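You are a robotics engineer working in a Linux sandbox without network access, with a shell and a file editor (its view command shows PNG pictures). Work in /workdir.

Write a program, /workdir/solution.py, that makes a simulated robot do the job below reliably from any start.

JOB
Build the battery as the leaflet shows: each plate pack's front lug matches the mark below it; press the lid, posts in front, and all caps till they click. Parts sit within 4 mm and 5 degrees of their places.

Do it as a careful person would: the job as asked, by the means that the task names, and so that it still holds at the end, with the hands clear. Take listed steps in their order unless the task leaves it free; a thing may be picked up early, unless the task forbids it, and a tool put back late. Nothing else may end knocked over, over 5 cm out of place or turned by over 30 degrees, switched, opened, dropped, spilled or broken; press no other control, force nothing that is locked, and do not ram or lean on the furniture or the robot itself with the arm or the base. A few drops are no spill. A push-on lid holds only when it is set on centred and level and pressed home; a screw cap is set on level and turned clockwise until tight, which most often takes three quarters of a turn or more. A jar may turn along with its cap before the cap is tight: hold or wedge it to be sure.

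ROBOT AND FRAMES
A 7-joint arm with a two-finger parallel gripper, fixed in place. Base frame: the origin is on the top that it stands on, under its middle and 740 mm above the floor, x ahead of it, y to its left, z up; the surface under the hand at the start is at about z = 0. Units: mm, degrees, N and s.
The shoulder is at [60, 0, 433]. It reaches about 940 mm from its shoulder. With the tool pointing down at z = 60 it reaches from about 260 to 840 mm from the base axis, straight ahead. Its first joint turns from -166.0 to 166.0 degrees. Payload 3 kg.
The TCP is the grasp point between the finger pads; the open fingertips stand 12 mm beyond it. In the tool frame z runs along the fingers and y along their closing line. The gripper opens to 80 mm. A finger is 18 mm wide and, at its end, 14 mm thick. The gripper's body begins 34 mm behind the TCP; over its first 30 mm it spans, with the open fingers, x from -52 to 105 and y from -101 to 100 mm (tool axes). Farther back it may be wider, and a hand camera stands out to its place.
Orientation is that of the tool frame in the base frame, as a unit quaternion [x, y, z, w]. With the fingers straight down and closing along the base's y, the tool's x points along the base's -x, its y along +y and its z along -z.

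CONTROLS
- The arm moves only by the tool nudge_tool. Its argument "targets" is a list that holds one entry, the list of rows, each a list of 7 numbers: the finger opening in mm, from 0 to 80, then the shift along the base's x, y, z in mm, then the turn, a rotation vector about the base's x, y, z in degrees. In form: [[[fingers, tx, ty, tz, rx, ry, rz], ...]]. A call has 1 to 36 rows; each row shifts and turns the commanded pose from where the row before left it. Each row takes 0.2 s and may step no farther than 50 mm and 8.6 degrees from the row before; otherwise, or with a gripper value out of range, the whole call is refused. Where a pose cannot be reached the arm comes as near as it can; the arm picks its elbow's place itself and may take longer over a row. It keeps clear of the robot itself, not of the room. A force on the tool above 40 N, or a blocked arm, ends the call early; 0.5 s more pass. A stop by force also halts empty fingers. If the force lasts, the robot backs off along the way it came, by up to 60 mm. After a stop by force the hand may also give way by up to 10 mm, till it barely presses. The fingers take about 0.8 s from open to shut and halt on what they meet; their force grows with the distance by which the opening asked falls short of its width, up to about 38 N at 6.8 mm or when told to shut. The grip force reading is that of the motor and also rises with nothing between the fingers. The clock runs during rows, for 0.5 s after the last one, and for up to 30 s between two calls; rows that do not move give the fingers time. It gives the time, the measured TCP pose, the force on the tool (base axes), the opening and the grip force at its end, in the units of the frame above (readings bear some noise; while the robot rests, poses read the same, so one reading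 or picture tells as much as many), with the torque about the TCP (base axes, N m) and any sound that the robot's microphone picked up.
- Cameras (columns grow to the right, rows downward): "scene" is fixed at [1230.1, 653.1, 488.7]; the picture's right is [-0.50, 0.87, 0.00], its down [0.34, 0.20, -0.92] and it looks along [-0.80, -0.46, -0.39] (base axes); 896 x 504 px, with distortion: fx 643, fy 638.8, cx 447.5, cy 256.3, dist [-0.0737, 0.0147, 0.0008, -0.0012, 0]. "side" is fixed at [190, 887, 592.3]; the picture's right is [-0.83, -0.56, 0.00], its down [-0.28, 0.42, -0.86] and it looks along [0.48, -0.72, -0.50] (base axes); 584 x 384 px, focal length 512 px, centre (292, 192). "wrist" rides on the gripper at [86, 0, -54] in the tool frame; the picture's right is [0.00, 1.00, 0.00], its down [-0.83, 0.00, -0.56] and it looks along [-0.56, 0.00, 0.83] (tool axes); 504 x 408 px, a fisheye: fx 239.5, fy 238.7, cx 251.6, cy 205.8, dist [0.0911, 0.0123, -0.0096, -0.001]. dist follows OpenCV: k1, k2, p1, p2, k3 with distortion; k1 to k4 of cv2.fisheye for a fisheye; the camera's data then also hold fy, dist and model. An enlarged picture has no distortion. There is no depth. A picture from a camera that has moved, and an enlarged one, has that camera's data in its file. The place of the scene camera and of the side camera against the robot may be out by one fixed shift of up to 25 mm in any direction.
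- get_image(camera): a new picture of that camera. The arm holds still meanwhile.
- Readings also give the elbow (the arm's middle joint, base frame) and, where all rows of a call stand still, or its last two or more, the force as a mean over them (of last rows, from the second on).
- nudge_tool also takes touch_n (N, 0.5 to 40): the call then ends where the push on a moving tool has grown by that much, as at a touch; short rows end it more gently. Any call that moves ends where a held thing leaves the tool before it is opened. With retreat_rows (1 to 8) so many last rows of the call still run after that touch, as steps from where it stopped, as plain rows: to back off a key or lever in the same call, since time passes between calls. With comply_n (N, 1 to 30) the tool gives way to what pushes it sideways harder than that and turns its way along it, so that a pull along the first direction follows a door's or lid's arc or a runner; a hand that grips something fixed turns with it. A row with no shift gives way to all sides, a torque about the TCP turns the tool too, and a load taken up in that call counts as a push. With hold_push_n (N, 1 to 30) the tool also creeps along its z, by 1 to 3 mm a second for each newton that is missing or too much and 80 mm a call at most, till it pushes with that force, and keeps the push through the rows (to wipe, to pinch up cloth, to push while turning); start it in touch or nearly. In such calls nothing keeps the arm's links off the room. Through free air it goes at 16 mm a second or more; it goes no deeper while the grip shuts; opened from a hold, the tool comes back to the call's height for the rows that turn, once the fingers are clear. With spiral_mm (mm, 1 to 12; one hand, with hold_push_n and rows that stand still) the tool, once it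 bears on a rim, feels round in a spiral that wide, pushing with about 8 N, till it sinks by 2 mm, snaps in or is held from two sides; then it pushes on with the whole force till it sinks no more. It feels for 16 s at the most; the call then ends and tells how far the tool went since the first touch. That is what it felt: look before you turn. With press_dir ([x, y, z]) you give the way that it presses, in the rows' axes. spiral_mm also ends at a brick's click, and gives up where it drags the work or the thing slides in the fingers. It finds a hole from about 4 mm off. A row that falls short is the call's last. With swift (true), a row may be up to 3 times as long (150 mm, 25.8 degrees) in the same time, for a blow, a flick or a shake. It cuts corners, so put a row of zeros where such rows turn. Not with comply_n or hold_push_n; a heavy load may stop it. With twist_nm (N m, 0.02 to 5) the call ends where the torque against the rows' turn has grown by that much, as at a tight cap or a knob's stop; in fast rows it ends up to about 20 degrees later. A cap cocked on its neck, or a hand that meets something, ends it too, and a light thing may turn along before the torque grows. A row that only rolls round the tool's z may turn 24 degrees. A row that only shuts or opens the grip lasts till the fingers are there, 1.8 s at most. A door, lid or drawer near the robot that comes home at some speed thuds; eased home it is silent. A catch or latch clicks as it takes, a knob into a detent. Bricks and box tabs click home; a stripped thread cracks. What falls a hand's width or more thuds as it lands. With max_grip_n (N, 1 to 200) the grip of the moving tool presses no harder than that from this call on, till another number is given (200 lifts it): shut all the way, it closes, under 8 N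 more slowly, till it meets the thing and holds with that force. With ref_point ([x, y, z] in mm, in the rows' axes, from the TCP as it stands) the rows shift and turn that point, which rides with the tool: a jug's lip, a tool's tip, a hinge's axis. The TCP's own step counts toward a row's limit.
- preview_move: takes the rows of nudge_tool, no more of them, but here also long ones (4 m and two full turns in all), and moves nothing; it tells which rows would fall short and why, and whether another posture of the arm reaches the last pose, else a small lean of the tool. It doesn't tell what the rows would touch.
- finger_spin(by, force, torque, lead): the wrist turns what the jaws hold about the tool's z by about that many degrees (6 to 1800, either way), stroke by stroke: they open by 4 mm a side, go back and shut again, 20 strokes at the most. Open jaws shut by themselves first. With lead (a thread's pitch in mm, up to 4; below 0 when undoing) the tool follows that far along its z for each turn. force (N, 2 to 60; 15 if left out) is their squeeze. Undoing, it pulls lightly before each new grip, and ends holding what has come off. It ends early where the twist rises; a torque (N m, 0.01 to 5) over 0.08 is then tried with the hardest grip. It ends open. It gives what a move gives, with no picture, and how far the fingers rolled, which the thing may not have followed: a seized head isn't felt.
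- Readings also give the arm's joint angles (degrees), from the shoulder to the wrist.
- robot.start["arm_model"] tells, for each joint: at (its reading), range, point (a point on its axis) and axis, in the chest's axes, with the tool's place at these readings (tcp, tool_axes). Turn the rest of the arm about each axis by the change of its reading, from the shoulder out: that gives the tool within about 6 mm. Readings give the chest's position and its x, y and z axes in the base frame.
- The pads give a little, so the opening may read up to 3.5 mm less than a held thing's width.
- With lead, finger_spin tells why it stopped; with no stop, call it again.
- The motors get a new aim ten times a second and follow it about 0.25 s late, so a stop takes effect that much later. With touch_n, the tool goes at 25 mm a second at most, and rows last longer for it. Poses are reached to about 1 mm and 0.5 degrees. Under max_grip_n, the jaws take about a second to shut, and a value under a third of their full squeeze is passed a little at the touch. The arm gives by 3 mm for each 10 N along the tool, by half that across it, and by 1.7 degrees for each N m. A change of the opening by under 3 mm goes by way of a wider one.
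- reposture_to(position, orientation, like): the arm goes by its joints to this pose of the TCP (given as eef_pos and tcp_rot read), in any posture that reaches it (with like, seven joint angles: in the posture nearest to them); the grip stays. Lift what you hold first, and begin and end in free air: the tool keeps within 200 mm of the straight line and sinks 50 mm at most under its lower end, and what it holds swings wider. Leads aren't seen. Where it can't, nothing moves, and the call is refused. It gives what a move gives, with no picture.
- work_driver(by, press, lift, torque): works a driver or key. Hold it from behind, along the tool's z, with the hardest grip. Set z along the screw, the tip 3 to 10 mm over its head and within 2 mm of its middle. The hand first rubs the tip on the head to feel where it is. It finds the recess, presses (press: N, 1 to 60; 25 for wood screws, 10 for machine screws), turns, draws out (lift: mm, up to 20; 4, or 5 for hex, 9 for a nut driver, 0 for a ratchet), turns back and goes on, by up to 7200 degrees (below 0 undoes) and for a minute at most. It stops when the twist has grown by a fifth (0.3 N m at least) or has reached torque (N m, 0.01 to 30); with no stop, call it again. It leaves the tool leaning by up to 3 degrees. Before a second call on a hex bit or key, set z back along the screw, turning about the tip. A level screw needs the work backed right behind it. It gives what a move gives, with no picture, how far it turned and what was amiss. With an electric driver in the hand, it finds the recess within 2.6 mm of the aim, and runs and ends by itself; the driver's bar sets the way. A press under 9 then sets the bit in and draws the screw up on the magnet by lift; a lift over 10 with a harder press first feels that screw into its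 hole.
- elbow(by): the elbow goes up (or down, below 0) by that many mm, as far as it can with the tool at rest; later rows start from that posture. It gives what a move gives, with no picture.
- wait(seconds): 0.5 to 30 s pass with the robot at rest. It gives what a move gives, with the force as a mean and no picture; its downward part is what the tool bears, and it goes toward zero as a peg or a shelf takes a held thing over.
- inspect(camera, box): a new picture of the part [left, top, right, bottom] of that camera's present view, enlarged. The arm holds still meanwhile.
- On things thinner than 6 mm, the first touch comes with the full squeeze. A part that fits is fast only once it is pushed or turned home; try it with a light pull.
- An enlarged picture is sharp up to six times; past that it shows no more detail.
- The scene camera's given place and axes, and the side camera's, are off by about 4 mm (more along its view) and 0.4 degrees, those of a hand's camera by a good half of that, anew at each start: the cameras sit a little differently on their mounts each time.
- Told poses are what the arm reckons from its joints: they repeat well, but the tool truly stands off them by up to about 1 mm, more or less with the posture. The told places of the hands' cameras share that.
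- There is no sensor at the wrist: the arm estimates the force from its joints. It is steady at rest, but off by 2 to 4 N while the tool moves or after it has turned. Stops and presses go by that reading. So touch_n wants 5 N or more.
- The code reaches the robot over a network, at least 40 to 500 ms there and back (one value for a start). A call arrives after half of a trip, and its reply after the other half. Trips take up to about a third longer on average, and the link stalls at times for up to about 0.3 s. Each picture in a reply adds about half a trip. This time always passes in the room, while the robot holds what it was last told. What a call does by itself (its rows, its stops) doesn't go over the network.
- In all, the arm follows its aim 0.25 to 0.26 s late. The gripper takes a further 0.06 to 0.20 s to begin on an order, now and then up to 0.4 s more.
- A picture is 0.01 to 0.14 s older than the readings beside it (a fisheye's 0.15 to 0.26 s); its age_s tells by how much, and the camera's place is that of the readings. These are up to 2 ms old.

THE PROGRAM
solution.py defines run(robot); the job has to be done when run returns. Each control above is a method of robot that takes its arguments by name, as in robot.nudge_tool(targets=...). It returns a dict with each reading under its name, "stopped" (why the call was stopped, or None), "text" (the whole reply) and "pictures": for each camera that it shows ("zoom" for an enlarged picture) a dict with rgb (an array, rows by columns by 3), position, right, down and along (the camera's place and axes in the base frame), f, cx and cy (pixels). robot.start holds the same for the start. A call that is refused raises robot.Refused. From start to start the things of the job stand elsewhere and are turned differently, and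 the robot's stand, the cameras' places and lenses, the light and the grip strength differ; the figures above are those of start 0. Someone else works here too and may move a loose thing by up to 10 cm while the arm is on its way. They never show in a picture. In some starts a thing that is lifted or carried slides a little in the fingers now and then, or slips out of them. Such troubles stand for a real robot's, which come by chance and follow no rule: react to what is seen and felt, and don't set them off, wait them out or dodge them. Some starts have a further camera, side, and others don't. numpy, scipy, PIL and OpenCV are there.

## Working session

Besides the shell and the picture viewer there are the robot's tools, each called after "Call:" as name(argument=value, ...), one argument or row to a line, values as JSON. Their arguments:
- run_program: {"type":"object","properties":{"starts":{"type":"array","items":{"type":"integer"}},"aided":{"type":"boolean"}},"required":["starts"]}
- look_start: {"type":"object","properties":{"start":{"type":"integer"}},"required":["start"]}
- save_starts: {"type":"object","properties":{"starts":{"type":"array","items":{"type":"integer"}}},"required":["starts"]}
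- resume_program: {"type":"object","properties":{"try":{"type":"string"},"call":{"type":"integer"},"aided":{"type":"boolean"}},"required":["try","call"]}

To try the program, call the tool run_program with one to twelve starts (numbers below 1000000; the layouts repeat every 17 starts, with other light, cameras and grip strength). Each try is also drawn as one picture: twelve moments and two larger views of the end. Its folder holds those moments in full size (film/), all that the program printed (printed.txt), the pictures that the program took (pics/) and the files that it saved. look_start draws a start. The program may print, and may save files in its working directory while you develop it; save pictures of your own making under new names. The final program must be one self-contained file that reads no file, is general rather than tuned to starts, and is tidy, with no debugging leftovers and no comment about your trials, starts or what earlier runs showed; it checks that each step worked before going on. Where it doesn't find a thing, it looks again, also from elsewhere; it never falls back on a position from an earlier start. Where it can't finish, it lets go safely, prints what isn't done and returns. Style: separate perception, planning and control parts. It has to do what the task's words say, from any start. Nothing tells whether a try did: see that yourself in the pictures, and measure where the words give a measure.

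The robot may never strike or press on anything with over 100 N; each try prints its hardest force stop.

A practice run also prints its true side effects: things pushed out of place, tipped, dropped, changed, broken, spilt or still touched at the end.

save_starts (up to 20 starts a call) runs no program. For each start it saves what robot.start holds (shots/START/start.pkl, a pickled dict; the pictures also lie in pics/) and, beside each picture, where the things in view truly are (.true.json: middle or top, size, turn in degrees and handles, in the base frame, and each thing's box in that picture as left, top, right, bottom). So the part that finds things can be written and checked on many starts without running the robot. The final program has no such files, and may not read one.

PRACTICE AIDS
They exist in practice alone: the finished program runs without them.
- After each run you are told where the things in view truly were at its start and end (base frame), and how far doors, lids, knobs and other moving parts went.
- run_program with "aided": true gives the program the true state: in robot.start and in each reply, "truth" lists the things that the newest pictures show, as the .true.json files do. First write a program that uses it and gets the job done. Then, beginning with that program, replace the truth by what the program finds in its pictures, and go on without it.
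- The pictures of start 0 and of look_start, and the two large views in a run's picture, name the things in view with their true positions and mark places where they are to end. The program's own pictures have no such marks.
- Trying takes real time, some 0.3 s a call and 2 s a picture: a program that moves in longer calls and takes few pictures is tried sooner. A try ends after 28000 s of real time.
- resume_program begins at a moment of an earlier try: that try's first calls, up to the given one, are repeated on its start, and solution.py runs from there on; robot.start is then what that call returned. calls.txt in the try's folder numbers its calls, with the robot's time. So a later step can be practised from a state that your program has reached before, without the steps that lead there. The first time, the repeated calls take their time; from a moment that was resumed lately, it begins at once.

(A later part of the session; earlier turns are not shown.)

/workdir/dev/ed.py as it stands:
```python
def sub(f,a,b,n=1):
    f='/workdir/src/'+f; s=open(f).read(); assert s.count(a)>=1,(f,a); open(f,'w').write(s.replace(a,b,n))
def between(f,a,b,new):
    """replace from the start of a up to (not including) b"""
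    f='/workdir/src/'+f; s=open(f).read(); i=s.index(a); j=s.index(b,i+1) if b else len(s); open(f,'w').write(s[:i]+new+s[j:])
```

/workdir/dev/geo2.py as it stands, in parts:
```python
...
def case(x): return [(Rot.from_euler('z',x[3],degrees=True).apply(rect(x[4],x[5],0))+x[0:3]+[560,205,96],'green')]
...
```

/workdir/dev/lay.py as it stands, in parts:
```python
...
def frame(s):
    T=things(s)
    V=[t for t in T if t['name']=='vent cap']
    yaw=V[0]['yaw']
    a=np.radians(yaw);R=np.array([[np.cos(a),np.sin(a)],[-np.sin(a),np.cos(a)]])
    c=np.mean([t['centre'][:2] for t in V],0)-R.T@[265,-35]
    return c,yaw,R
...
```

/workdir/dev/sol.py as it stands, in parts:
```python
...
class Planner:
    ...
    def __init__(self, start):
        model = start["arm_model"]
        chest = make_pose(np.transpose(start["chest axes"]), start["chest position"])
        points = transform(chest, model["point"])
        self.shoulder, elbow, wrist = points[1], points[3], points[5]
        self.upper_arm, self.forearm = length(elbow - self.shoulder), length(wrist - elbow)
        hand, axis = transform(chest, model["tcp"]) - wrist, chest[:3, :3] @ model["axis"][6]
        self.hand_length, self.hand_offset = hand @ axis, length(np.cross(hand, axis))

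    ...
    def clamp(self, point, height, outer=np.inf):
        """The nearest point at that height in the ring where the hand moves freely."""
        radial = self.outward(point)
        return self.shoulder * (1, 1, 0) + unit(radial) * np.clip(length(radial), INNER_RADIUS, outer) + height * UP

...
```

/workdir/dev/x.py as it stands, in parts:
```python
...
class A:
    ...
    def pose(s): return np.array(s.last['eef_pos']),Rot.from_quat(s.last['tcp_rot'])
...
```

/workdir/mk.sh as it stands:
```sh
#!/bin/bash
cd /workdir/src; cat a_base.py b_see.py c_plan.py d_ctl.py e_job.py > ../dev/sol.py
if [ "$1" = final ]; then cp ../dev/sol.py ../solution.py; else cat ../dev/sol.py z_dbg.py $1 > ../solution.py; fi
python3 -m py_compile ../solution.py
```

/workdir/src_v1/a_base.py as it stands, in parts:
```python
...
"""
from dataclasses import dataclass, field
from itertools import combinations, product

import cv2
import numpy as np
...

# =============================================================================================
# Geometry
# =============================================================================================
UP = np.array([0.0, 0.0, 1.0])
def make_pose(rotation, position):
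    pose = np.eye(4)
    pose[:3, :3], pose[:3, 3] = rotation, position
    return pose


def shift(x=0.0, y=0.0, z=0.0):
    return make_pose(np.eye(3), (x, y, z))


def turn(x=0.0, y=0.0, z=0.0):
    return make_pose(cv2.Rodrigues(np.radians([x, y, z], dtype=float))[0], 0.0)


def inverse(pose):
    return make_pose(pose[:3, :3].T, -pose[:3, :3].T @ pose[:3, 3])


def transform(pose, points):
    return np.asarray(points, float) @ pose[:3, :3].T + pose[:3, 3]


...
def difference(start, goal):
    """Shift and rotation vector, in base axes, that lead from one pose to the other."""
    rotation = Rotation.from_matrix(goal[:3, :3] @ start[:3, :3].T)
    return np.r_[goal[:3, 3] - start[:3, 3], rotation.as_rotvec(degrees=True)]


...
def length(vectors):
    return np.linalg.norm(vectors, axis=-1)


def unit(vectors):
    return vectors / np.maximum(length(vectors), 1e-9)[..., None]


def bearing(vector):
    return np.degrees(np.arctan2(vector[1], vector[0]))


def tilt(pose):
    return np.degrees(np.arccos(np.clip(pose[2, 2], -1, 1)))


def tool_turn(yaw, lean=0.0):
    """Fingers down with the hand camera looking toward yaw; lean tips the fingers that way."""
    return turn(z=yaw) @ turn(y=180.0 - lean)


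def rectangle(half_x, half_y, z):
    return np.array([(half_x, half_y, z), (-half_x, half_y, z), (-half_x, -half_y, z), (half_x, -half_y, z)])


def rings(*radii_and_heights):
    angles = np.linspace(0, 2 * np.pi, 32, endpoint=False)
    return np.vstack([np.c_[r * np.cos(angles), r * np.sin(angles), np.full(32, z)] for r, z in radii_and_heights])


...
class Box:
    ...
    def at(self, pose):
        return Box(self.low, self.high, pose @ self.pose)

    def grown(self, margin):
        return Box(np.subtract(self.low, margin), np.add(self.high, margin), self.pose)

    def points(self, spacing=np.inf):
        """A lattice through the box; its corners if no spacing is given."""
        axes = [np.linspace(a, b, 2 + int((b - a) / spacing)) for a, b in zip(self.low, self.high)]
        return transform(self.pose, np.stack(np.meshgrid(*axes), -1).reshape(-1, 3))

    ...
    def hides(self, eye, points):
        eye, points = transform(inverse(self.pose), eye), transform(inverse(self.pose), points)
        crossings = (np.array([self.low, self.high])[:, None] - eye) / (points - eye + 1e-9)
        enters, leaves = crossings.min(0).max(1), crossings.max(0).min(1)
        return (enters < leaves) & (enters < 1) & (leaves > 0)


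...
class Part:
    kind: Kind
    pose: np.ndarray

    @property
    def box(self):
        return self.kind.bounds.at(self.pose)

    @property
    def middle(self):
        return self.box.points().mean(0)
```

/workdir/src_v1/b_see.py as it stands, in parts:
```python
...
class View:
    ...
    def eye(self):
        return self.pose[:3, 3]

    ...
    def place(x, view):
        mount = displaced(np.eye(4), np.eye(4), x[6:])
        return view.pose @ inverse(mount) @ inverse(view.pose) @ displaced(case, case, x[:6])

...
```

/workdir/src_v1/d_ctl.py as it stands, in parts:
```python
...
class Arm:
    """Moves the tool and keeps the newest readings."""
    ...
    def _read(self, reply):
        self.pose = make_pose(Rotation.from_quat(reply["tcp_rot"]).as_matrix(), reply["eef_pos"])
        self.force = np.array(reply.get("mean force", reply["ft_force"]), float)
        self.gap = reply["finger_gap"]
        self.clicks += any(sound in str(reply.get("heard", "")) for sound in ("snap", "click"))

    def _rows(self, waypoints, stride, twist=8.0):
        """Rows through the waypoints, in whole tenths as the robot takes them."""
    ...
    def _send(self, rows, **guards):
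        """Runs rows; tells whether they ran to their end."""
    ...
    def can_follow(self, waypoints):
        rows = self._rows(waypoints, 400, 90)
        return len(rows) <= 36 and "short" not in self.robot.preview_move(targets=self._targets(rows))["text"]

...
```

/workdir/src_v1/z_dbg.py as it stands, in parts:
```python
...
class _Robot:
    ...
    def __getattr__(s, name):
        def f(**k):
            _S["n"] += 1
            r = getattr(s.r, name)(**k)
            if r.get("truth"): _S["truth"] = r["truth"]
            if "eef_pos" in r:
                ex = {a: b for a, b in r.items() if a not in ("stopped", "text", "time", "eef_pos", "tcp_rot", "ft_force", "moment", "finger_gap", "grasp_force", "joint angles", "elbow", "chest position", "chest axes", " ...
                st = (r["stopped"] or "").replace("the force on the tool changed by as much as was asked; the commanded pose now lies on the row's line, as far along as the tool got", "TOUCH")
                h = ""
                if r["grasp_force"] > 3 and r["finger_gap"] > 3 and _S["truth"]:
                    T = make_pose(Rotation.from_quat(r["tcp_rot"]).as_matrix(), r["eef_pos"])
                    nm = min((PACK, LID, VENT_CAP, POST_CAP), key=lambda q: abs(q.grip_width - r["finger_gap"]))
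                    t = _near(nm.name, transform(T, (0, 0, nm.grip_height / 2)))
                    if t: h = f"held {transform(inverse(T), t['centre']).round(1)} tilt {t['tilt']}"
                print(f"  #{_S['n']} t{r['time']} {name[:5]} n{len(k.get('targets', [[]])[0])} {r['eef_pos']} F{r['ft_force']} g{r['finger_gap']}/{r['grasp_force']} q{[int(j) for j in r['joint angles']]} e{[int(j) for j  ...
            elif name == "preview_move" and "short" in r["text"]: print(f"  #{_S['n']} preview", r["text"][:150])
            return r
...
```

```bash
cd /workdir/dev && cat > e1.py <<'E'
from ed import *
sub('a_base.py','''from dataclasses import dataclass, field
from itertools import combinations, product
''','''from dataclasses import dataclass, field
from functools import lru_cache
from itertools import combinations, islice, product
''')
sub('a_base.py','''def bearing(vector):''','''def dot(first, second):
    return (first * second).sum(-1)


def bearing(vector):''')
sub('a_base.py','''    def points(self, spacing=np.inf):''','''    @property
    def half(self):
        return np.subtract(self.high, self.low) / 2

    @property
    def centred(self):
        return self.pose @ shift(*self.low + self.half)

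    def points(self, spacing=np.inf):''')
between('a_base.py','''# =============================================================================================
# Models of the parts''',None,'''def slab(half_x, half_y, bottom, top):
    return Box((-half_x, -half_y, bottom), (half_x, half_y, top))


def corners_of(boxes):
    return np.vstack([box.points() for box in boxes])


def clearances(poses, boxes, obstacles, enough=15.0):
    """For each pose, the gap between the boxes that ride on it and the obstacles (separating axes)."""
    gaps = np.full(len(poses), enough)
    frames = np.array([inverse(obstacle.centred) for obstacle in obstacles])
    halves = np.array([obstacle.half for obstacle in obstacles])
    for box in boxes:
        placed = poses @ box.centred
        centres = (frames[:, :3] @ placed[:, :, 3].T).transpose(0, 2, 1)
        near = length(np.maximum(abs(centres) - halves[:, None], 0)) < length(box.half) + enough
        for index in np.flatnonzero(near.any(1)):
            live = near[index] & (gaps > 0)
            local = frames[index] @ placed[live]
            own = local[:, :3, :3].transpose(0, 2, 1)
            axes = unit(np.hstack([own, np.zeros_like(own) + np.eye(3)] + [np.cross(own, edge) for edge in np.eye(3)]))
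            spans = abs(axes @ local[:, :3]) @ np.r_[-box.half, 1] - abs(axes) @ halves[index]
            gaps[live] = np.minimum(gaps[live], spans.max(1))
    return gaps


# =============================================================================================
# Models of the parts and the robot
# =============================================================================================

@dataclass(eq=False)
class Shape:
    """What can be seen of a thing, in its own frame."""
    outlines: list                              # (corners of a convex body, its colour)
    lines: list = field(default_factory=list)   # (start, end, "ridge" or "step")
    solids: list = field(default_factory=list)  # boxes that hide the features behind them


@dataclass(eq=False)
class Pinch:
    """A place on a part for the pads: they close along the frame's y and come best from its z."""
    frame: np.ndarray
    width: float
    cost: float = 0.0
    skews: tuple = (0,)   # angles by which the pads may meet the faces askew


@dataclass(eq=False)
class Kind:
    """A sort of loose part.  Its origin is the middle of its foot, z is up and -y the front."""
    name: str
    shape: Shape
    landmarks: list       # (colour, middle) of its coloured patches
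    solids: list
    pinches: list
    rests: list           # (turn in which it may be let go on the bench, turn into which it settles)
    entry: float          # how far it goes into its seat
    peek: tuple           # where it is held to be seen with its seat: back, aside and over the mouth
    holder: list = field(default_factory=list)   # the piece of rack or tray in which it is supplied
    supply_height: float = 0.0
    is_round: bool = False
    clicks: bool = True

    @property
    def bounds(self):
        corners = corners_of(self.solids)
        return Box(corners.min(0), corners.max(0))

    @property
    def spins(self):
        """The turns that make no difference to it."""
        return np.array([turn(z=angle) for angle in range(0, 360, 15 if self.is_round else 360)])


# The case's origin is the middle of its rim; the marks are on its -y wall.
RIM_HEIGHT = 96.0
CELL_PITCH = 24.5
CELLS = (np.arange(6) - 2.5) * CELL_PITCH
CASE_BODY = slab(75.2, 43.5, -76, 0)
CASE_JIG = [slab(85, 53, -RIM_HEIGHT, -74), slab(104, 56, -RIM_HEIGHT, -90)]
CASE_SHAPE = Shape(
    outlines=[(np.vstack([rectangle(74.7, 43.0, 0), rectangle(75.2, 43.5, -0.5), rectangle(75.2, 43.5, -80)]), "green"),
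              (rectangle(72.75, 41.0, -0.4), "dark")],
    lines=[((x, -38, -0.4), (x, 38, -0.4), "green ridge") for x in CELLS[1:] - CELL_PITCH / 2],
    solids=[slab(105, 58, -RIM_HEIGHT, -74)])
MARK_DEPTH = 13.0
PACK_DEPTH = 84.0
LID_DEPTH = 6.0

LUG_OFFSET = 18.2
LUG_HEIGHT = 91.0
LUG = np.vstack([rectangle(x, y, z) for z in (81.0, 99.7) for x, y in ((7.5, 3.2), (6.0, 4.7))]
                + [rectangle(6.0, 3.2, 101.2)])
PACK = Kind(
    "plate pack",
    Shape(outlines=[(LUG - (0, LUG_OFFSET, 0), "red"), (LUG + (0, LUG_OFFSET, 0), "blue")],
          lines=[((x, y, 6), (x, y, 70), "ridge") for x in (-10, 10) for y in (-24, -12, 0, 12, 24)]
          + [((x, -34, 2), (x, 34, 2), "step") for x in (-10, 10)],
          solids=[slab(9, 37, 3, 76)]),
    landmarks=[("red", (0, -LUG_OFFSET, LUG_HEIGHT)), ("blue", (0, LUG_OFFSET, LUG_HEIGHT))],
    solids=[slab(10, 39, 0, 81), slab(7.5, 22.9, 81, 101.2)],
    pinches=[Pinch(shift(z=92), 45.8), Pinch(shift(z=95), 45.8, 6)]
    + [Pinch(shift(0, y, z) @ turn(z=90), 20, 40) for y in (-28, 28) for z in (70, 42, 14)],
    rests=[(way, way) for way in (turn(), turn(y=90), turn(y=-90), turn(x=90), turn(x=-90))],
    entry=PACK_DEPTH, peek=(0, 0, 32), clicks=False, supply_height=6,
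    holder=[slab(37, 48, -6, 0)] + [slab(1.3, 43.5, 0, 25).at(shift(x=x)) for x in (-13.2, 13.2)]
    + [slab(14.5, 1.3, 0, 25).at(shift(y=y)) for y in (-42.2, 42.2)])

PLUS_POST = np.array([-58.3, -33.2, 28.6])
MINUS_POST = PLUS_POST * (-1, 1, 1)
VENT_FOOT = 33.0
LID = Kind(
    "lid",
    Shape(outlines=[(slab(79.2, 47.6, 0, 28.2).points(), "dark"),
                    (rings((11.7, 0)) + PLUS_POST, "red"), (rings((11.7, 0)) + MINUS_POST, "blue")]
          + [(rings((4.8, 42.2))[::2] + (x, 0, 0), "dark") for x in CELLS],
          solids=[slab(73, 14, 28, 41)] + [slab(5, 5, 0, 13).at(shift(*post)) for post in (PLUS_POST, MINUS_POST)]),
    landmarks=[("red", PLUS_POST), ("blue", MINUS_POST)],
    solids=[slab(79.2, 47.6, 0, 28.2), slab(73.5, 14, 28, 43)]
    + [slab(5, 5, 0, 12).at(shift(*post)) for post in (PLUS_POST, MINUS_POST)],
    pinches=[Pinch(shift(x, 0, 37), 28, abs(x) / 3, skews=(0, -6, 6, -12, 12)) for x in (0, -20, 20, -40, 40)],
    rests=[(turn(), turn())],
    entry=LID_DEPTH, peek=(45, 0, 32))

CAP_RESTS = [(turn(y=side * let_go), turn(y=side * settled))
             for side in (1, -1) for let_go, settled in ((90, 90), (112.5, 90))] + [(turn(), turn())]
VENT_CAP = Kind(
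    "vent cap",
    Shape(outlines=[(rings((7.45, 10), (7.45, 24.7), (6.3, 26)), "yellow"),
                    (rings((3.0, 0), (4.4, 1.4), (4.4, 10)), "yellow")]),
    landmarks=[("yellow", (0, 0, 18))],
    solids=[slab(7.4, 7.4, 10, 26), slab(4.4, 4.4, 0, 10)],
    pinches=[Pinch(shift(z=19.5), 14.9), Pinch(shift(z=23), 14.9, 8), Pinch(shift(z=15), 14.9, 8)],
    rests=CAP_RESTS,
    entry=10, peek=(0, 28, 26), is_round=True, supply_height=8, holder=[slab(20, 20, -8, 10), slab(36, 20, -8, -3)])

POST_CAP = Kind(
    "plus post cap",
    Shape(outlines=[(rings((9.45, 0), (9.45, 18.3), (7.7, 20)), "red")]),
    landmarks=[("red", (0, 0, 10))],
    solids=[slab(9.4, 9.4, 0, 20)],
    pinches=[Pinch(shift(z=13), 18.9), Pinch(shift(z=16), 18.9, 8), Pinch(shift(z=8), 18.9, 8)],
    rests=CAP_RESTS + [(turn(y=angle), turn()) for angle in (-22.5, 22.5)],
    entry=12, peek=(0, 28, 28), is_round=True)

HAND_BOXES = [slab(24, 102, -55, -34), slab(32, 102, -110, -55), slab(52, 90, -160, -105), slab(55, 55, -260, -160),
              Box((-52, -25, -105), (0, 25, -55)), Box((0, -18, -100), (110, 18, -45))]
FOREARM = slab(60, 130, -260, 60)     # about the wrist; z runs along the forearm and y along the hinge
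BENCH = slab(2000, 2000, -500, 0)
STAND = [Box((-230, -135, 0), (140, 230, 102)), slab(80, 80, 0, 500).at(shift(x=50))]


def finger_boxes(gap, stroke=0.0):
    """The room that the fingers take while they open from that gap by a stroke."""
    inner, outer = gap / 2, (gap + stroke) / 2
    pad = Box((-9, inner, -9), (9, outer + 14, 12))
    root = Box((-10.5, inner + 7, -34), (10.5, outer + 25, -9))
    return [box.at(turn(z=side)) for box in (pad, root) for side in (0, 180)]


@dataclass(eq=False)
class Part:
    kind: Kind
    pose: np.ndarray
    known: bool = True    # False until a close look has shown how it lies

    @property
    def boxes(self):
        return [solid.at(self.pose) for solid in self.kind.solids]

    @property
    def middle(self):
        return self.kind.bounds.at(self.pose).centred[:3, 3]

    @property
    def landmark(self):
        return transform(self.pose, [point for _, point in self.kind.landmarks]).mean(0)

    def turned(self, rotation):
        """Its pose with another orientation and the landmarks' middle in the same place."""
        return make_pose(rotation[:3, :3], self.landmark) @ shift(*-transform(inverse(self.pose), self.landmark))

    def is_at(self, pose, distance, angle):
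        axes = [2] if self.kind.is_round else [0, 2]
        return (length(self.landmark - Part(self.kind, pose).landmark) < distance
                and dot(self.pose.T[axes], pose.T[axes]).min() > np.cos(np.radians(angle)))


''')
E
python3 e1.py && cat > ../src/c_plan.py <<'E'
# =============================================================================================
# Planning
# =============================================================================================

SURVEY_HEIGHT = 300.0
STROKE = 10.0           # the fingers come and go this much wider than the part
HOVER = 32.0            # the lift that frees a part from its holder, or the fingers from a part
EASY_SPAN = 245.0       # with the wrist nearer to the shoulder, the elbow folds toward its stop
REGRASP_COST = 80.0


class Scene:
    """What stands where."""

    def __init__(self, case):
        self.case = case
        leaflet = Box((-500, 0, 0), (500, 400, 300)).at(case @ shift(0, 168, -RIM_HEIGHT) @ turn(x=-25))
        self.surroundings = [BENCH, leaflet] + STAND
        self.fixtures = [box.at(case) for box in [CASE_BODY] + CASE_JIG]
        self.supplied = []    # the parts as they stood in the rack and the tray
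        self.loose = []
        self.built = []

    def note_supply(self):
        """Takes the parts that stand as they are supplied for known, and adds their holders."""
        for part in self.loose:
            yaw = bearing(self.case[:, 0])
            turned = 0 if part.kind.is_round else bearing(part.pose[:, 0]) - yaw
            upright = part.turned(turn(z=yaw + (90 * round(turned / 90) if part.kind.holder else turned)))
            upright[2, 3] = part.kind.supply_height
            if part.is_at(upright, 6, 12):
                part.pose, part.known = upright, True
                self.fixtures += [box.at(upright) for box in part.kind.holder]
                self.supplied.append(Part(part.kind, upright))

    def things(self, but=None):
        return self.fixtures + [box for part in self.loose + self.built if part is not but for box in part.boxes]

    def obstacles(self, but=None):
        return self.surroundings + self.things(but)

    def skyline(self):
        """The height above which nothing stands in the work area."""
        return corners_of(self.things())[:, 2].max()

    def empty(self, seats):
        return [seat for seat in seats if not any(part.is_at(seat, 5, 10) for part in self.built)]

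    def choices(self, kind, seat):
        """The loose parts for a seat: strays first, then those that face the right way, the nearest first."""
        def rank(part):
            is_supplied = any(part.is_at(home.pose, 6, 12) for home in self.supplied if home.kind is kind)
            is_reversed = not kind.is_round and part.pose[:, 1] @ seat[:, 1] < 0
            return is_supplied, is_supplied and is_reversed, length(part.middle - self.case[:3, 3])

        return sorted((part for part in self.loose if part.kind is kind), key=rank)


@dataclass(eq=False)
class Grasp:
    take: np.ndarray      # the tool in the part's frame before the fingers close
    hold: np.ndarray      # the same once they have squared the part
    point: np.ndarray     # the middle between the pads, in the part's frame
    width: float
    cost: float


@dataclass(eq=False)
class Transfer:
    """One move of a part: to its seat, or to a place on the bench where it can be grasped anew."""
    grasp: Grasp
    source: np.ndarray
    target: np.ndarray
    rest: np.ndarray = None     # how the part settles, if the target is on the bench


@lru_cache(maxsize=None)
def grasps_of(kind):
    """All grasps in which the hand keeps off the part itself."""
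    pad_spots = ((0, 6, 0), (0, 8, 4), (-4, 8, 9), (4, 8, 9))     # x and z in the tool frame, cost
    grasps = []
    for pinch, side, lean in product(kind.pinches, (0,) if kind.is_round else (0, 180), np.arange(-180, 180, 7.5)):
        for (x, z, cost), skew in product(pad_spots, pinch.skews):
            tool = tool_turn(side, lean) @ shift(-x, 0, -z)
            grasps.append(Grasp(pinch.frame @ shift(z=abs(skew) / 3) @ turn(x=skew) @ tool, pinch.frame @ tool,
                                pinch.frame[:3, 3], pinch.width, pinch.cost + cost + abs(lean) * 0.6 + abs(skew) * 2))
    takes = np.array([grasp.take for grasp in grasps])
    free = {width: clearances(takes, finger_boxes(width + STROKE) + HAND_BOXES, kind.solids) > 1
            for width in {pinch.width for pinch in kind.pinches}}
    return [grasp for index, grasp in enumerate(grasps) if free[grasp.width][index]]


def way_out(tool):
    """The most nearly upward direction in which open fingers slide off a part."""
    return unit(UP - tool[:3, 1] * tool[2, 1])


def excess(values, easy, limit):
    """Zero up to the easy value, growing to one at the limit, and infinite past it."""
    share = np.maximum((values - easy) / (limit - easy), 0)
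    return np.where(share <= 1, share, np.inf)


class Reach:
    """What the arm can do with its elbow up, and the routes that suit it."""

    def __init__(self, start):
        model = start["arm_model"]
        chest = make_pose(np.transpose(start["chest axes"]), start["chest position"])
        points, axes = transform(chest, model["point"]), np.array(model["axis"]) @ chest[:3, :3].T
        self.shoulder, elbow, wrist = points[1], points[3], points[5]
        self.upper_arm, self.forearm = length(elbow - self.shoulder), length(wrist - elbow)
        self.crook = np.arccos(unit(wrist - elbow) @ axes[4])
        hand = transform(chest, model["tcp"]) - wrist
        self.hand_length, self.hand_offset = hand @ axes[6], length(np.cross(hand, axes[6]))

    def outward(self, points):
        return (points[..., :3] - self.shoulder) * (1, 1, 0)

    def postures(self, tools):
        """For each tool pose, the strain (zero well within the joint ranges) and the forearm's pose."""
        axis, facing, radial = tools[:, None, :3, 2], -tools[:, None, :3, 0], unit(self.outward(tools[:, None, :, 3]))
        ahead = radial - (dot(radial, axis) / (1.001 - axis[..., 2]))[..., None] * (axis - UP)
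        aside = np.cross(ahead, axis)
        swings = np.radians(np.arange(-100, 101, 4))
        offset = ahead * np.cos(swings)[:, None] + aside * np.sin(swings)[:, None]
        wrist = tools[:, None, :3, 3] - self.hand_length * axis - self.hand_offset * offset
        span, arm, full = length(wrist - self.shoulder), unit(wrist - self.shoulder), self.upper_arm + self.forearm
        with np.errstate(invalid="ignore"):
            fold = self.crook + np.arccos((span ** 2 + self.forearm ** 2 - self.upper_arm ** 2) / (2 * span * self.forearm))
            across, along = dot(offset, arm), dot(axis, arm)
            bend = np.arctan2(across, along) - np.arccos(np.cos(fold) / np.hypot(across, along))
            forearm = axis * np.cos(bend)[..., None] + offset * np.sin(bend)[..., None]
            elbow_hinge, hinge = unit(np.cross(arm, forearm)), np.cross(offset, axis)
            swivel, twist = np.degrees(np.arccos(0.9999 * dot(elbow_hinge, np.array([unit(np.cross(UP, arm)), unit(hinge)]))))
            roll = (np.degrees(np.arctan2(dot(facing, aside), dot(facing, ahead))) + 135) % 360 - 135
            strain = (14 * excess(span, full - 20, full - 6) + 12 * excess(span, 226, 204)
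                      + 12 * excess(np.degrees(bend), -18, -30) + 20 * excess(swivel, 6, 30) + 20 * excess(twist, 60, 125)
                      + 12 * excess(abs(roll - np.degrees(swings) - 45), 138, 158) + abs(roll) / 40)
        best = np.arange(len(tools)), strain.argmin(1)
        forearms = tools.copy()
        forearms[:, :3] = np.stack([np.cross(hinge[best], forearm[best]), hinge[best], forearm[best], wrist[best]], -1)
        return strain[best], np.nan_to_num(forearms)

    def polar(self, tool):
        """Bearing, radius and height of a pose, and its roll and two leans against the outward direction."""
        radial = self.outward(tool[:, 3])
        local = turn(z=-bearing(radial)) @ tool
        lean = (180 - tilt(local)) * unit(np.cross(local[:3, 2], UP))
        roll = (bearing((turn(*-lean) @ local)[:, 1]) - 90 + 135) % 360 - 135
        return np.r_[bearing(radial), length(radial), tool[2, 3], roll, lean[:2]]

    def from_polar(self, polar):
        heading, radius, height, roll, *lean = polar
        return shift(*self.shoulder[:2]) @ turn(z=heading) @ shift(radius, 0, height) @ turn(*lean) @ tool_turn(roll)

    def ring(self, point, height, outer):
        """The nearest point at that height in the ring where the hand moves freely."""
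        radial = self.outward(point)
        radius = np.clip(length(radial), EASY_SPAN + self.hand_offset, outer)
        return self.shoulder * (1, 1, 0) + radius * unit(radial) + height * UP

    def _wrist(self, tool):
        """Roughly how far the wrist is out from the shoulder and above it."""
        axis, radial = tool[:3, 2], unit(self.outward(tool[:, 3]))
        wrist = tool[:3, 3] - self.hand_length * axis - self.hand_offset * unit(radial - axis * (radial @ axis))
        return np.array([radial, UP]) @ (wrist - self.shoulder)

    def route(self, start, goal, floor, boxes):
        """Waypoints up until the boxes on the tool are above a floor, across, and down: (over, down)."""
        corners = corners_of(boxes)

        def raised(polar):
            sag = floor - transform(self.from_polar(polar), corners)[:, 2].min()
            return polar + max(sag, 0) * np.eye(6)[2]

        def line(first, last):
            step = last - first
            distance = length([np.radians(step[0]) * max(first[1], last[1]), *step[1:3]])
            return np.linspace(first, last, 2 + int(max(distance / 32, length([step[0] + step[3], *step[4:]]) / 7)))[1:]

        def eased(polar):
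            tool = self.from_polar(polar)
            span = min(EASY_SPAN, *(length(self._wrist(end)) + 0.3 * length(end[:, 3] - tool[:, 3]) for end in (start, goal)))
            out, above = self._wrist(tool)
            lack = np.sqrt(max(span ** 2 - above ** 2, 0)) - out
            return self.from_polar(polar + max(lack, 0) * np.eye(6)[1])

        first, last = self.polar(start), self.polar(goal)
        over = [*line(first, raised(first)), *map(raised, line(raised(first), raised(last)))]
        return [*map(eased, over)], [*map(eased, line(raised(last), last)[:-1]), goal]


class Planner:
    """Chooses viewpoints, grasps and routes that suit the arm and keep it off everything else."""

    def __init__(self, reach, scene, camera_in_tool):
        self.reach, self.scene, self.camera_in_tool = reach, scene, camera_in_tool
        self.failed = []      # tool poses at which a grasp has not worked

    # ---- Routes and viewpoints ----

    def route(self, start, goal, gap, load=()):
        """A route on which the hand and the boxes of its load touch nothing, or None."""
        boxes = HAND_BOXES + finger_boxes(gap) + list(load)
        floor = self.scene.skyline() + (18 if load else 50)
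        for extra in (0, 70, 150):
            over, down = self.reach.route(start, goal, floor + extra, boxes)
            gaps = clearances(np.array([start] + over + down), boxes, self.scene.obstacles())
            clear = gaps > 0.4
            if clear[-1] and clear[clear.argmax():].all():
                return over, down
        return None

    def survey_stations(self, places, lean):
        """Poses for wide pictures from over some places in the case's frame."""
        points = [self.reach.ring(transform(self.scene.case, (x, y, 0)), SURVEY_HEIGHT, 690) for x, y in places]
        return [shift(*point) @ tool_turn(bearing(self.reach.outward(point)), lean) for point in points]

    def viewpoints(self, targets, count, but=None):
        """Poses from which the hand camera sees some points from directions as different as may be."""
        heading, radius = self.reach.polar(shift(*targets.mean(0)))[:2]
        height = self.scene.skyline() + 80
        tools = np.array([self.reach.from_polar((heading + np.degrees(aside / out), out, height, roll, 0, 0)) @ turn(y=lean)
                          for out in {*np.clip(radius + np.arange(-160, 161, 80), 340, 760)}
                          for aside, roll, lean in product(range(-160, 161, 80), (-70, 0, 70, 140), (0, 15))])
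        tools = tools[(self.reach.postures(tools)[0] < 8) & (clearances(tools, HAND_BOXES, self.scene.obstacles()) > 14)]
        screens = [box.grown(-1) for box in self.scene.obstacles(but)]

        def drawback(tool):
            camera = tool @ self.camera_in_tool
            hand = [box.grown(4).at(tool) for box in finger_boxes(80) + HAND_BOXES[:1]]
            hidden = np.any([box.hides(camera[:3, 3], targets) for box in screens + hand], axis=0)
            sight = targets - camera[:3, 3]
            return (150 * np.mean(hidden | (unit(sight) @ camera[:3, 2] < 0.8)) + length(sight).mean() / 6
                    + abs(self.reach.polar(tool)[3]) / 14)

        drawbacks = np.array([drawback(tool) for tool in tools])
        directions = unit((tools @ self.camera_in_tool)[:, :3, 3] - targets.mean(0))
        chosen, novelty = [], np.full(len(tools), 50.0)
        for _ in range(count):
            chosen.append((novelty - drawbacks).argmax())
            novelty = np.minimum(novelty, np.degrees(length(directions - directions[chosen[-1]])))
        return sorted(tools[chosen], key=lambda tool: self.reach.polar(tool)[3])

    # ---- Grasps ----

    def costs(self, poses, tools, widths, obstacles):
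        """How poor each tool pose, given in a part's frame, is at each pose of the part: poses x tools."""
        placed = (np.array(poses)[:, None] @ np.array(tools)).reshape(-1, 4, 4)
        widths = np.tile(widths, len(poses))
        cost = np.where(placed[:, 2, 2] < -0.35, 0.0, np.inf)
        for width in set(widths):
            live = np.isfinite(cost) & (widths == width)
            cost[live] += 8 * excess(clearances(placed[live], finger_boxes(width, STROKE), obstacles, 3.0), 2.5, 0.4)
        live = np.isfinite(cost)
        cost[live] += 18 * excess(clearances(placed[live], HAND_BOXES, obstacles), 12, 2.5)
        live = np.isfinite(cost)
        strain, forearms = self.reach.postures(placed[live])
        cost[live] += (np.maximum(strain, self.reach.postures(shift(z=HOVER) @ placed[live])[0])
                       + 10 * excess(clearances(forearms, [FOREARM], [box for box in obstacles if box not in STAND]), 14, 2))
        for tool in self.failed:
            cost += 25 * ((length(placed[:, :, 3] - tool[:, 3]) < 12) & (abs(placed - tool)[:, :3, :3].max((1, 2)) < 0.2))
        return cost.reshape(len(poses), -1)

    def free_spots(self, obstacles):
        """The two roomiest places on the bench in front of the case and beside it."""
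        spots = transform(self.scene.case, [(x, y, -RIM_HEIGHT) for x in range(-300, 301, 25) for y in range(-175, 1, 25)])
        room = np.min([box.distance(spots) for box in obstacles if box is not BENCH], axis=0)
        merit = np.minimum(room, 125) - np.maximum(abs(length(self.reach.outward(spots)) - 500) - 40, 0) / 4
        best = spots[merit.argmax()]
        return best, spots[(merit - 1000 * (length(spots - best) < 120)).argmax()]

    def rests(self, kind, obstacles):
        """Pairs of a pose in which a part can be let go on the bench and the pose into which it settles."""
        corners = corners_of(kind.solids)

        def on_bench(way):
            turned = transform(way, corners)
            return shift(*-(turned.min(0) + turned.max(0))[:2] / 2, -turned[:, 2].min()) @ way

        return np.array([[shift(*spot) @ turn(z=bearing(self.reach.outward(spot)) + yaw) @ on_bench(way) for way in ways]
                         for spot, yaw, ways in product(self.free_spots(obstacles), range(0, 360, 30), kind.rests)])

    def transfers(self, part, seats):
        """The first moves that lead a part to one of the seats, best first; plain ones come before all others."""
        grasps = grasps_of(part.kind)
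        yield from islice(self._transfers(part, seats[:1], [grasp for grasp in grasps if grasp.cost < 20], 45), 4)
        yield from islice(self._transfers(part, seats, grasps, np.inf), 30)

    def _transfers(self, part, seats, grasps, most):
        kind, obstacles = part.kind, self.scene.obstacles(part)
        takes, holds, widths, own = zip(*[(grasp.take, grasp.hold, grasp.width, grasp.cost) for grasp in grasps])
        sources = part.pose @ kind.spins
        taking = self.costs(sources, takes, widths, obstacles) + own
        targets = [(seat @ spin, None) for seat in seats for spin in kind.spins[::2]]
        leaving = self.costs([target for target, _ in targets], holds, widths, obstacles)
        leaving += 6 * np.repeat(np.arange(len(seats)), len(kind.spins[::2]))[:, None]
        if most > REGRASP_COST:
            rests = self.rests(kind, obstacles)
            putting = self.costs(rests[:, 0], holds, widths, obstacles) + REGRASP_COST
            retaking = self.costs(rests[:, 1], takes, widths, obstacles) + own
            via_rest = np.full(putting.shape, np.inf)
            for _ in range(3):
                via_rest = putting + (retaking + np.minimum(leaving.min(0), via_rest.min(0))).min(1, keepdims=True)
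            targets, leaving = targets + [*rests], np.vstack([leaving, via_rest])
        while True:
            totals = taking.min(0) + leaving.min(0)
            best = totals.argmin()
            if not totals[best] < most:
                return
            source, target = taking[:, best].argmin(), leaving[:, best].argmin()
            yield Transfer(grasps[best], sources[source], *targets[target])
            taking[source] += 3
            taking[:, best] += 5
            leaving[target] += 5

    def set_downs(self, kind, held, width):
        """Poses on the bench for a part that is held already, best first."""
        obstacles = self.scene.obstacles()
        poses = (self.rests(kind, obstacles)[:, :1] @ np.array([turn(y=slack) for slack in (0, -8, 8)])).reshape(-1, 4, 4)
        costs = self.costs(poses, [inverse(held)], [width], obstacles)[:, 0] + np.tile((0, 30, 30), len(poses) // 3)
        return [poses[index] for index in costs.argsort()[:8] if np.isfinite(costs[index])]


E
cat > ../src/x1.py <<'E'

def _run(robot):
    arm = Arm(robot); reach = Reach(robot.start)
    def go(g):
        over, down = reach.route(arm.aim, g, 170, HAND_BOXES + finger_boxes(80))
        w = over + down
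        ok = arm.can_follow(w[:-1:4] + w[-1:])
        if ok: arm._send(arm._rows(w, 42) + [np.zeros(6)])
        return ok
    for roll, lx, ly in ((0,0,0),(0,0,45),(0,32,32),(0,45,0),(0,32,-32),(0,0,-20),(0,0,0),(90,-45,0),(180,0,45),(-90,-45,0),(-90,45,0),(0,0,0)):
        P = reach.from_polar((35, 520, 200, roll, lx, ly))
        s, f = reach.postures(P[None])
        print("EXP", roll, lx, ly, "strain", s, "forearm", f[0][:3, 2], "wrist", f[0][:3, 3])
        if go(P):
            r = robot.elbow(by=200); arm._read(r); print("   ", r["text"][:110].replace("\n", " "), difference(arm.aim, arm.pose))
E
cd .. && ./mk.sh x1.py
```

```text
(no output)
```

Call:
run_program(
  starts=[0],
  aided=true,
)

```text
start 0: the program crashed; ended at 0 s after 0 calls; force stops 0; side effects: none; picture: runs/012_start0/film.png
truly, at the start (base frame, mm): plate pack middle [835.0, 105.0, 57.0], turned 180.0 degrees; plate pack middle [785.0, 105.0, 57.0], turned 180.0 degrees; plate pack middle [735.0, 105.0, 57.0], turned 180.0 degrees; plate pack middle [385.0, 105.0, 57.0], turned 0.0 degrees; plate pack middle [335.0, 105.0, 57.0], turned 0.0 degrees; plate pack middle [285.0, 105.0, 57.0], turned 0.0 degrees; battery lid middle [665.0, 380.0, 22.0], turned 87.0 degrees; vent cap middle [335.0, 260.0, 21.0], turned 180.0 degrees; vent cap middle [295.0, 260.0, 21.0], turned 180.0 degrees; vent cap middle [255.0, 260.0, 21.0], turned 180.0 degrees; vent cap middle [335.0, 220.0, 21.0], turned 180.0 degrees; vent cap middle [295.0, 220.0, 21.0], turned 180.0 degrees; vent cap middle [255.0, 220.0, 21.0], turned 180.0 degrees; plus post cap middle [493.0, 359.0, 10.0], turned 172.0 degrees; battery case middle [560.0, 205.0, 52.0], turned 180.0 degrees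; leaflet middle [471.0, -106.0, 133.0], turned 167.0 degrees
truly, at the end (base frame, mm): plate pack middle [835.0, 105.0, 57.0], turned 180.0 degrees; plate pack middle [785.0, 105.0, 57.0], turned 180.0 degrees; plate pack middle [735.0, 105.0, 57.0], turned 180.0 degrees; plate pack middle [385.0, 105.0, 57.0], turned 0.0 degrees; plate pack middle [335.0, 105.0, 57.0], turned 0.0 degrees; plate pack middle [285.0, 105.0, 57.0], turned 0.0 degrees; battery lid middle [665.0, 380.0, 22.0], turned 87.0 degrees; vent cap middle [335.0, 260.0, 21.0], turned 180.0 degrees; vent cap middle [295.0, 260.0, 21.0], turned 180.0 degrees; vent cap middle [255.0, 260.0, 21.0], turned 180.0 degrees; vent cap middle [335.0, 220.0, 21.0], turned 180.0 degrees; vent cap middle [295.0, 220.0, 21.0], turned 180.0 degrees; vent cap middle [255.0, 220.0, 21.0], turned 180.0 degrees; plus post cap middle [493.0, 359.0, 10.0], turned 172.0 degrees; battery case middle [560.0, 205.0, 52.0], turned 180.0 degrees; leaflet middle [471.0, -106.0, 133.0], turned 167.0 degrees
Traceback (most recent call last):
  File "solution.py", line 1125, in <module>
    class Job:
  File "solution.py", line 1133, in Job
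    def go(self, goal, height=TRAVEL_HEIGHT):
                              ^^^^^^^^^^^^^
NameError: name 'TRAVEL_HEIGHT' is not defined. Did you mean: 'SURVEY_HEIGHT'?
```

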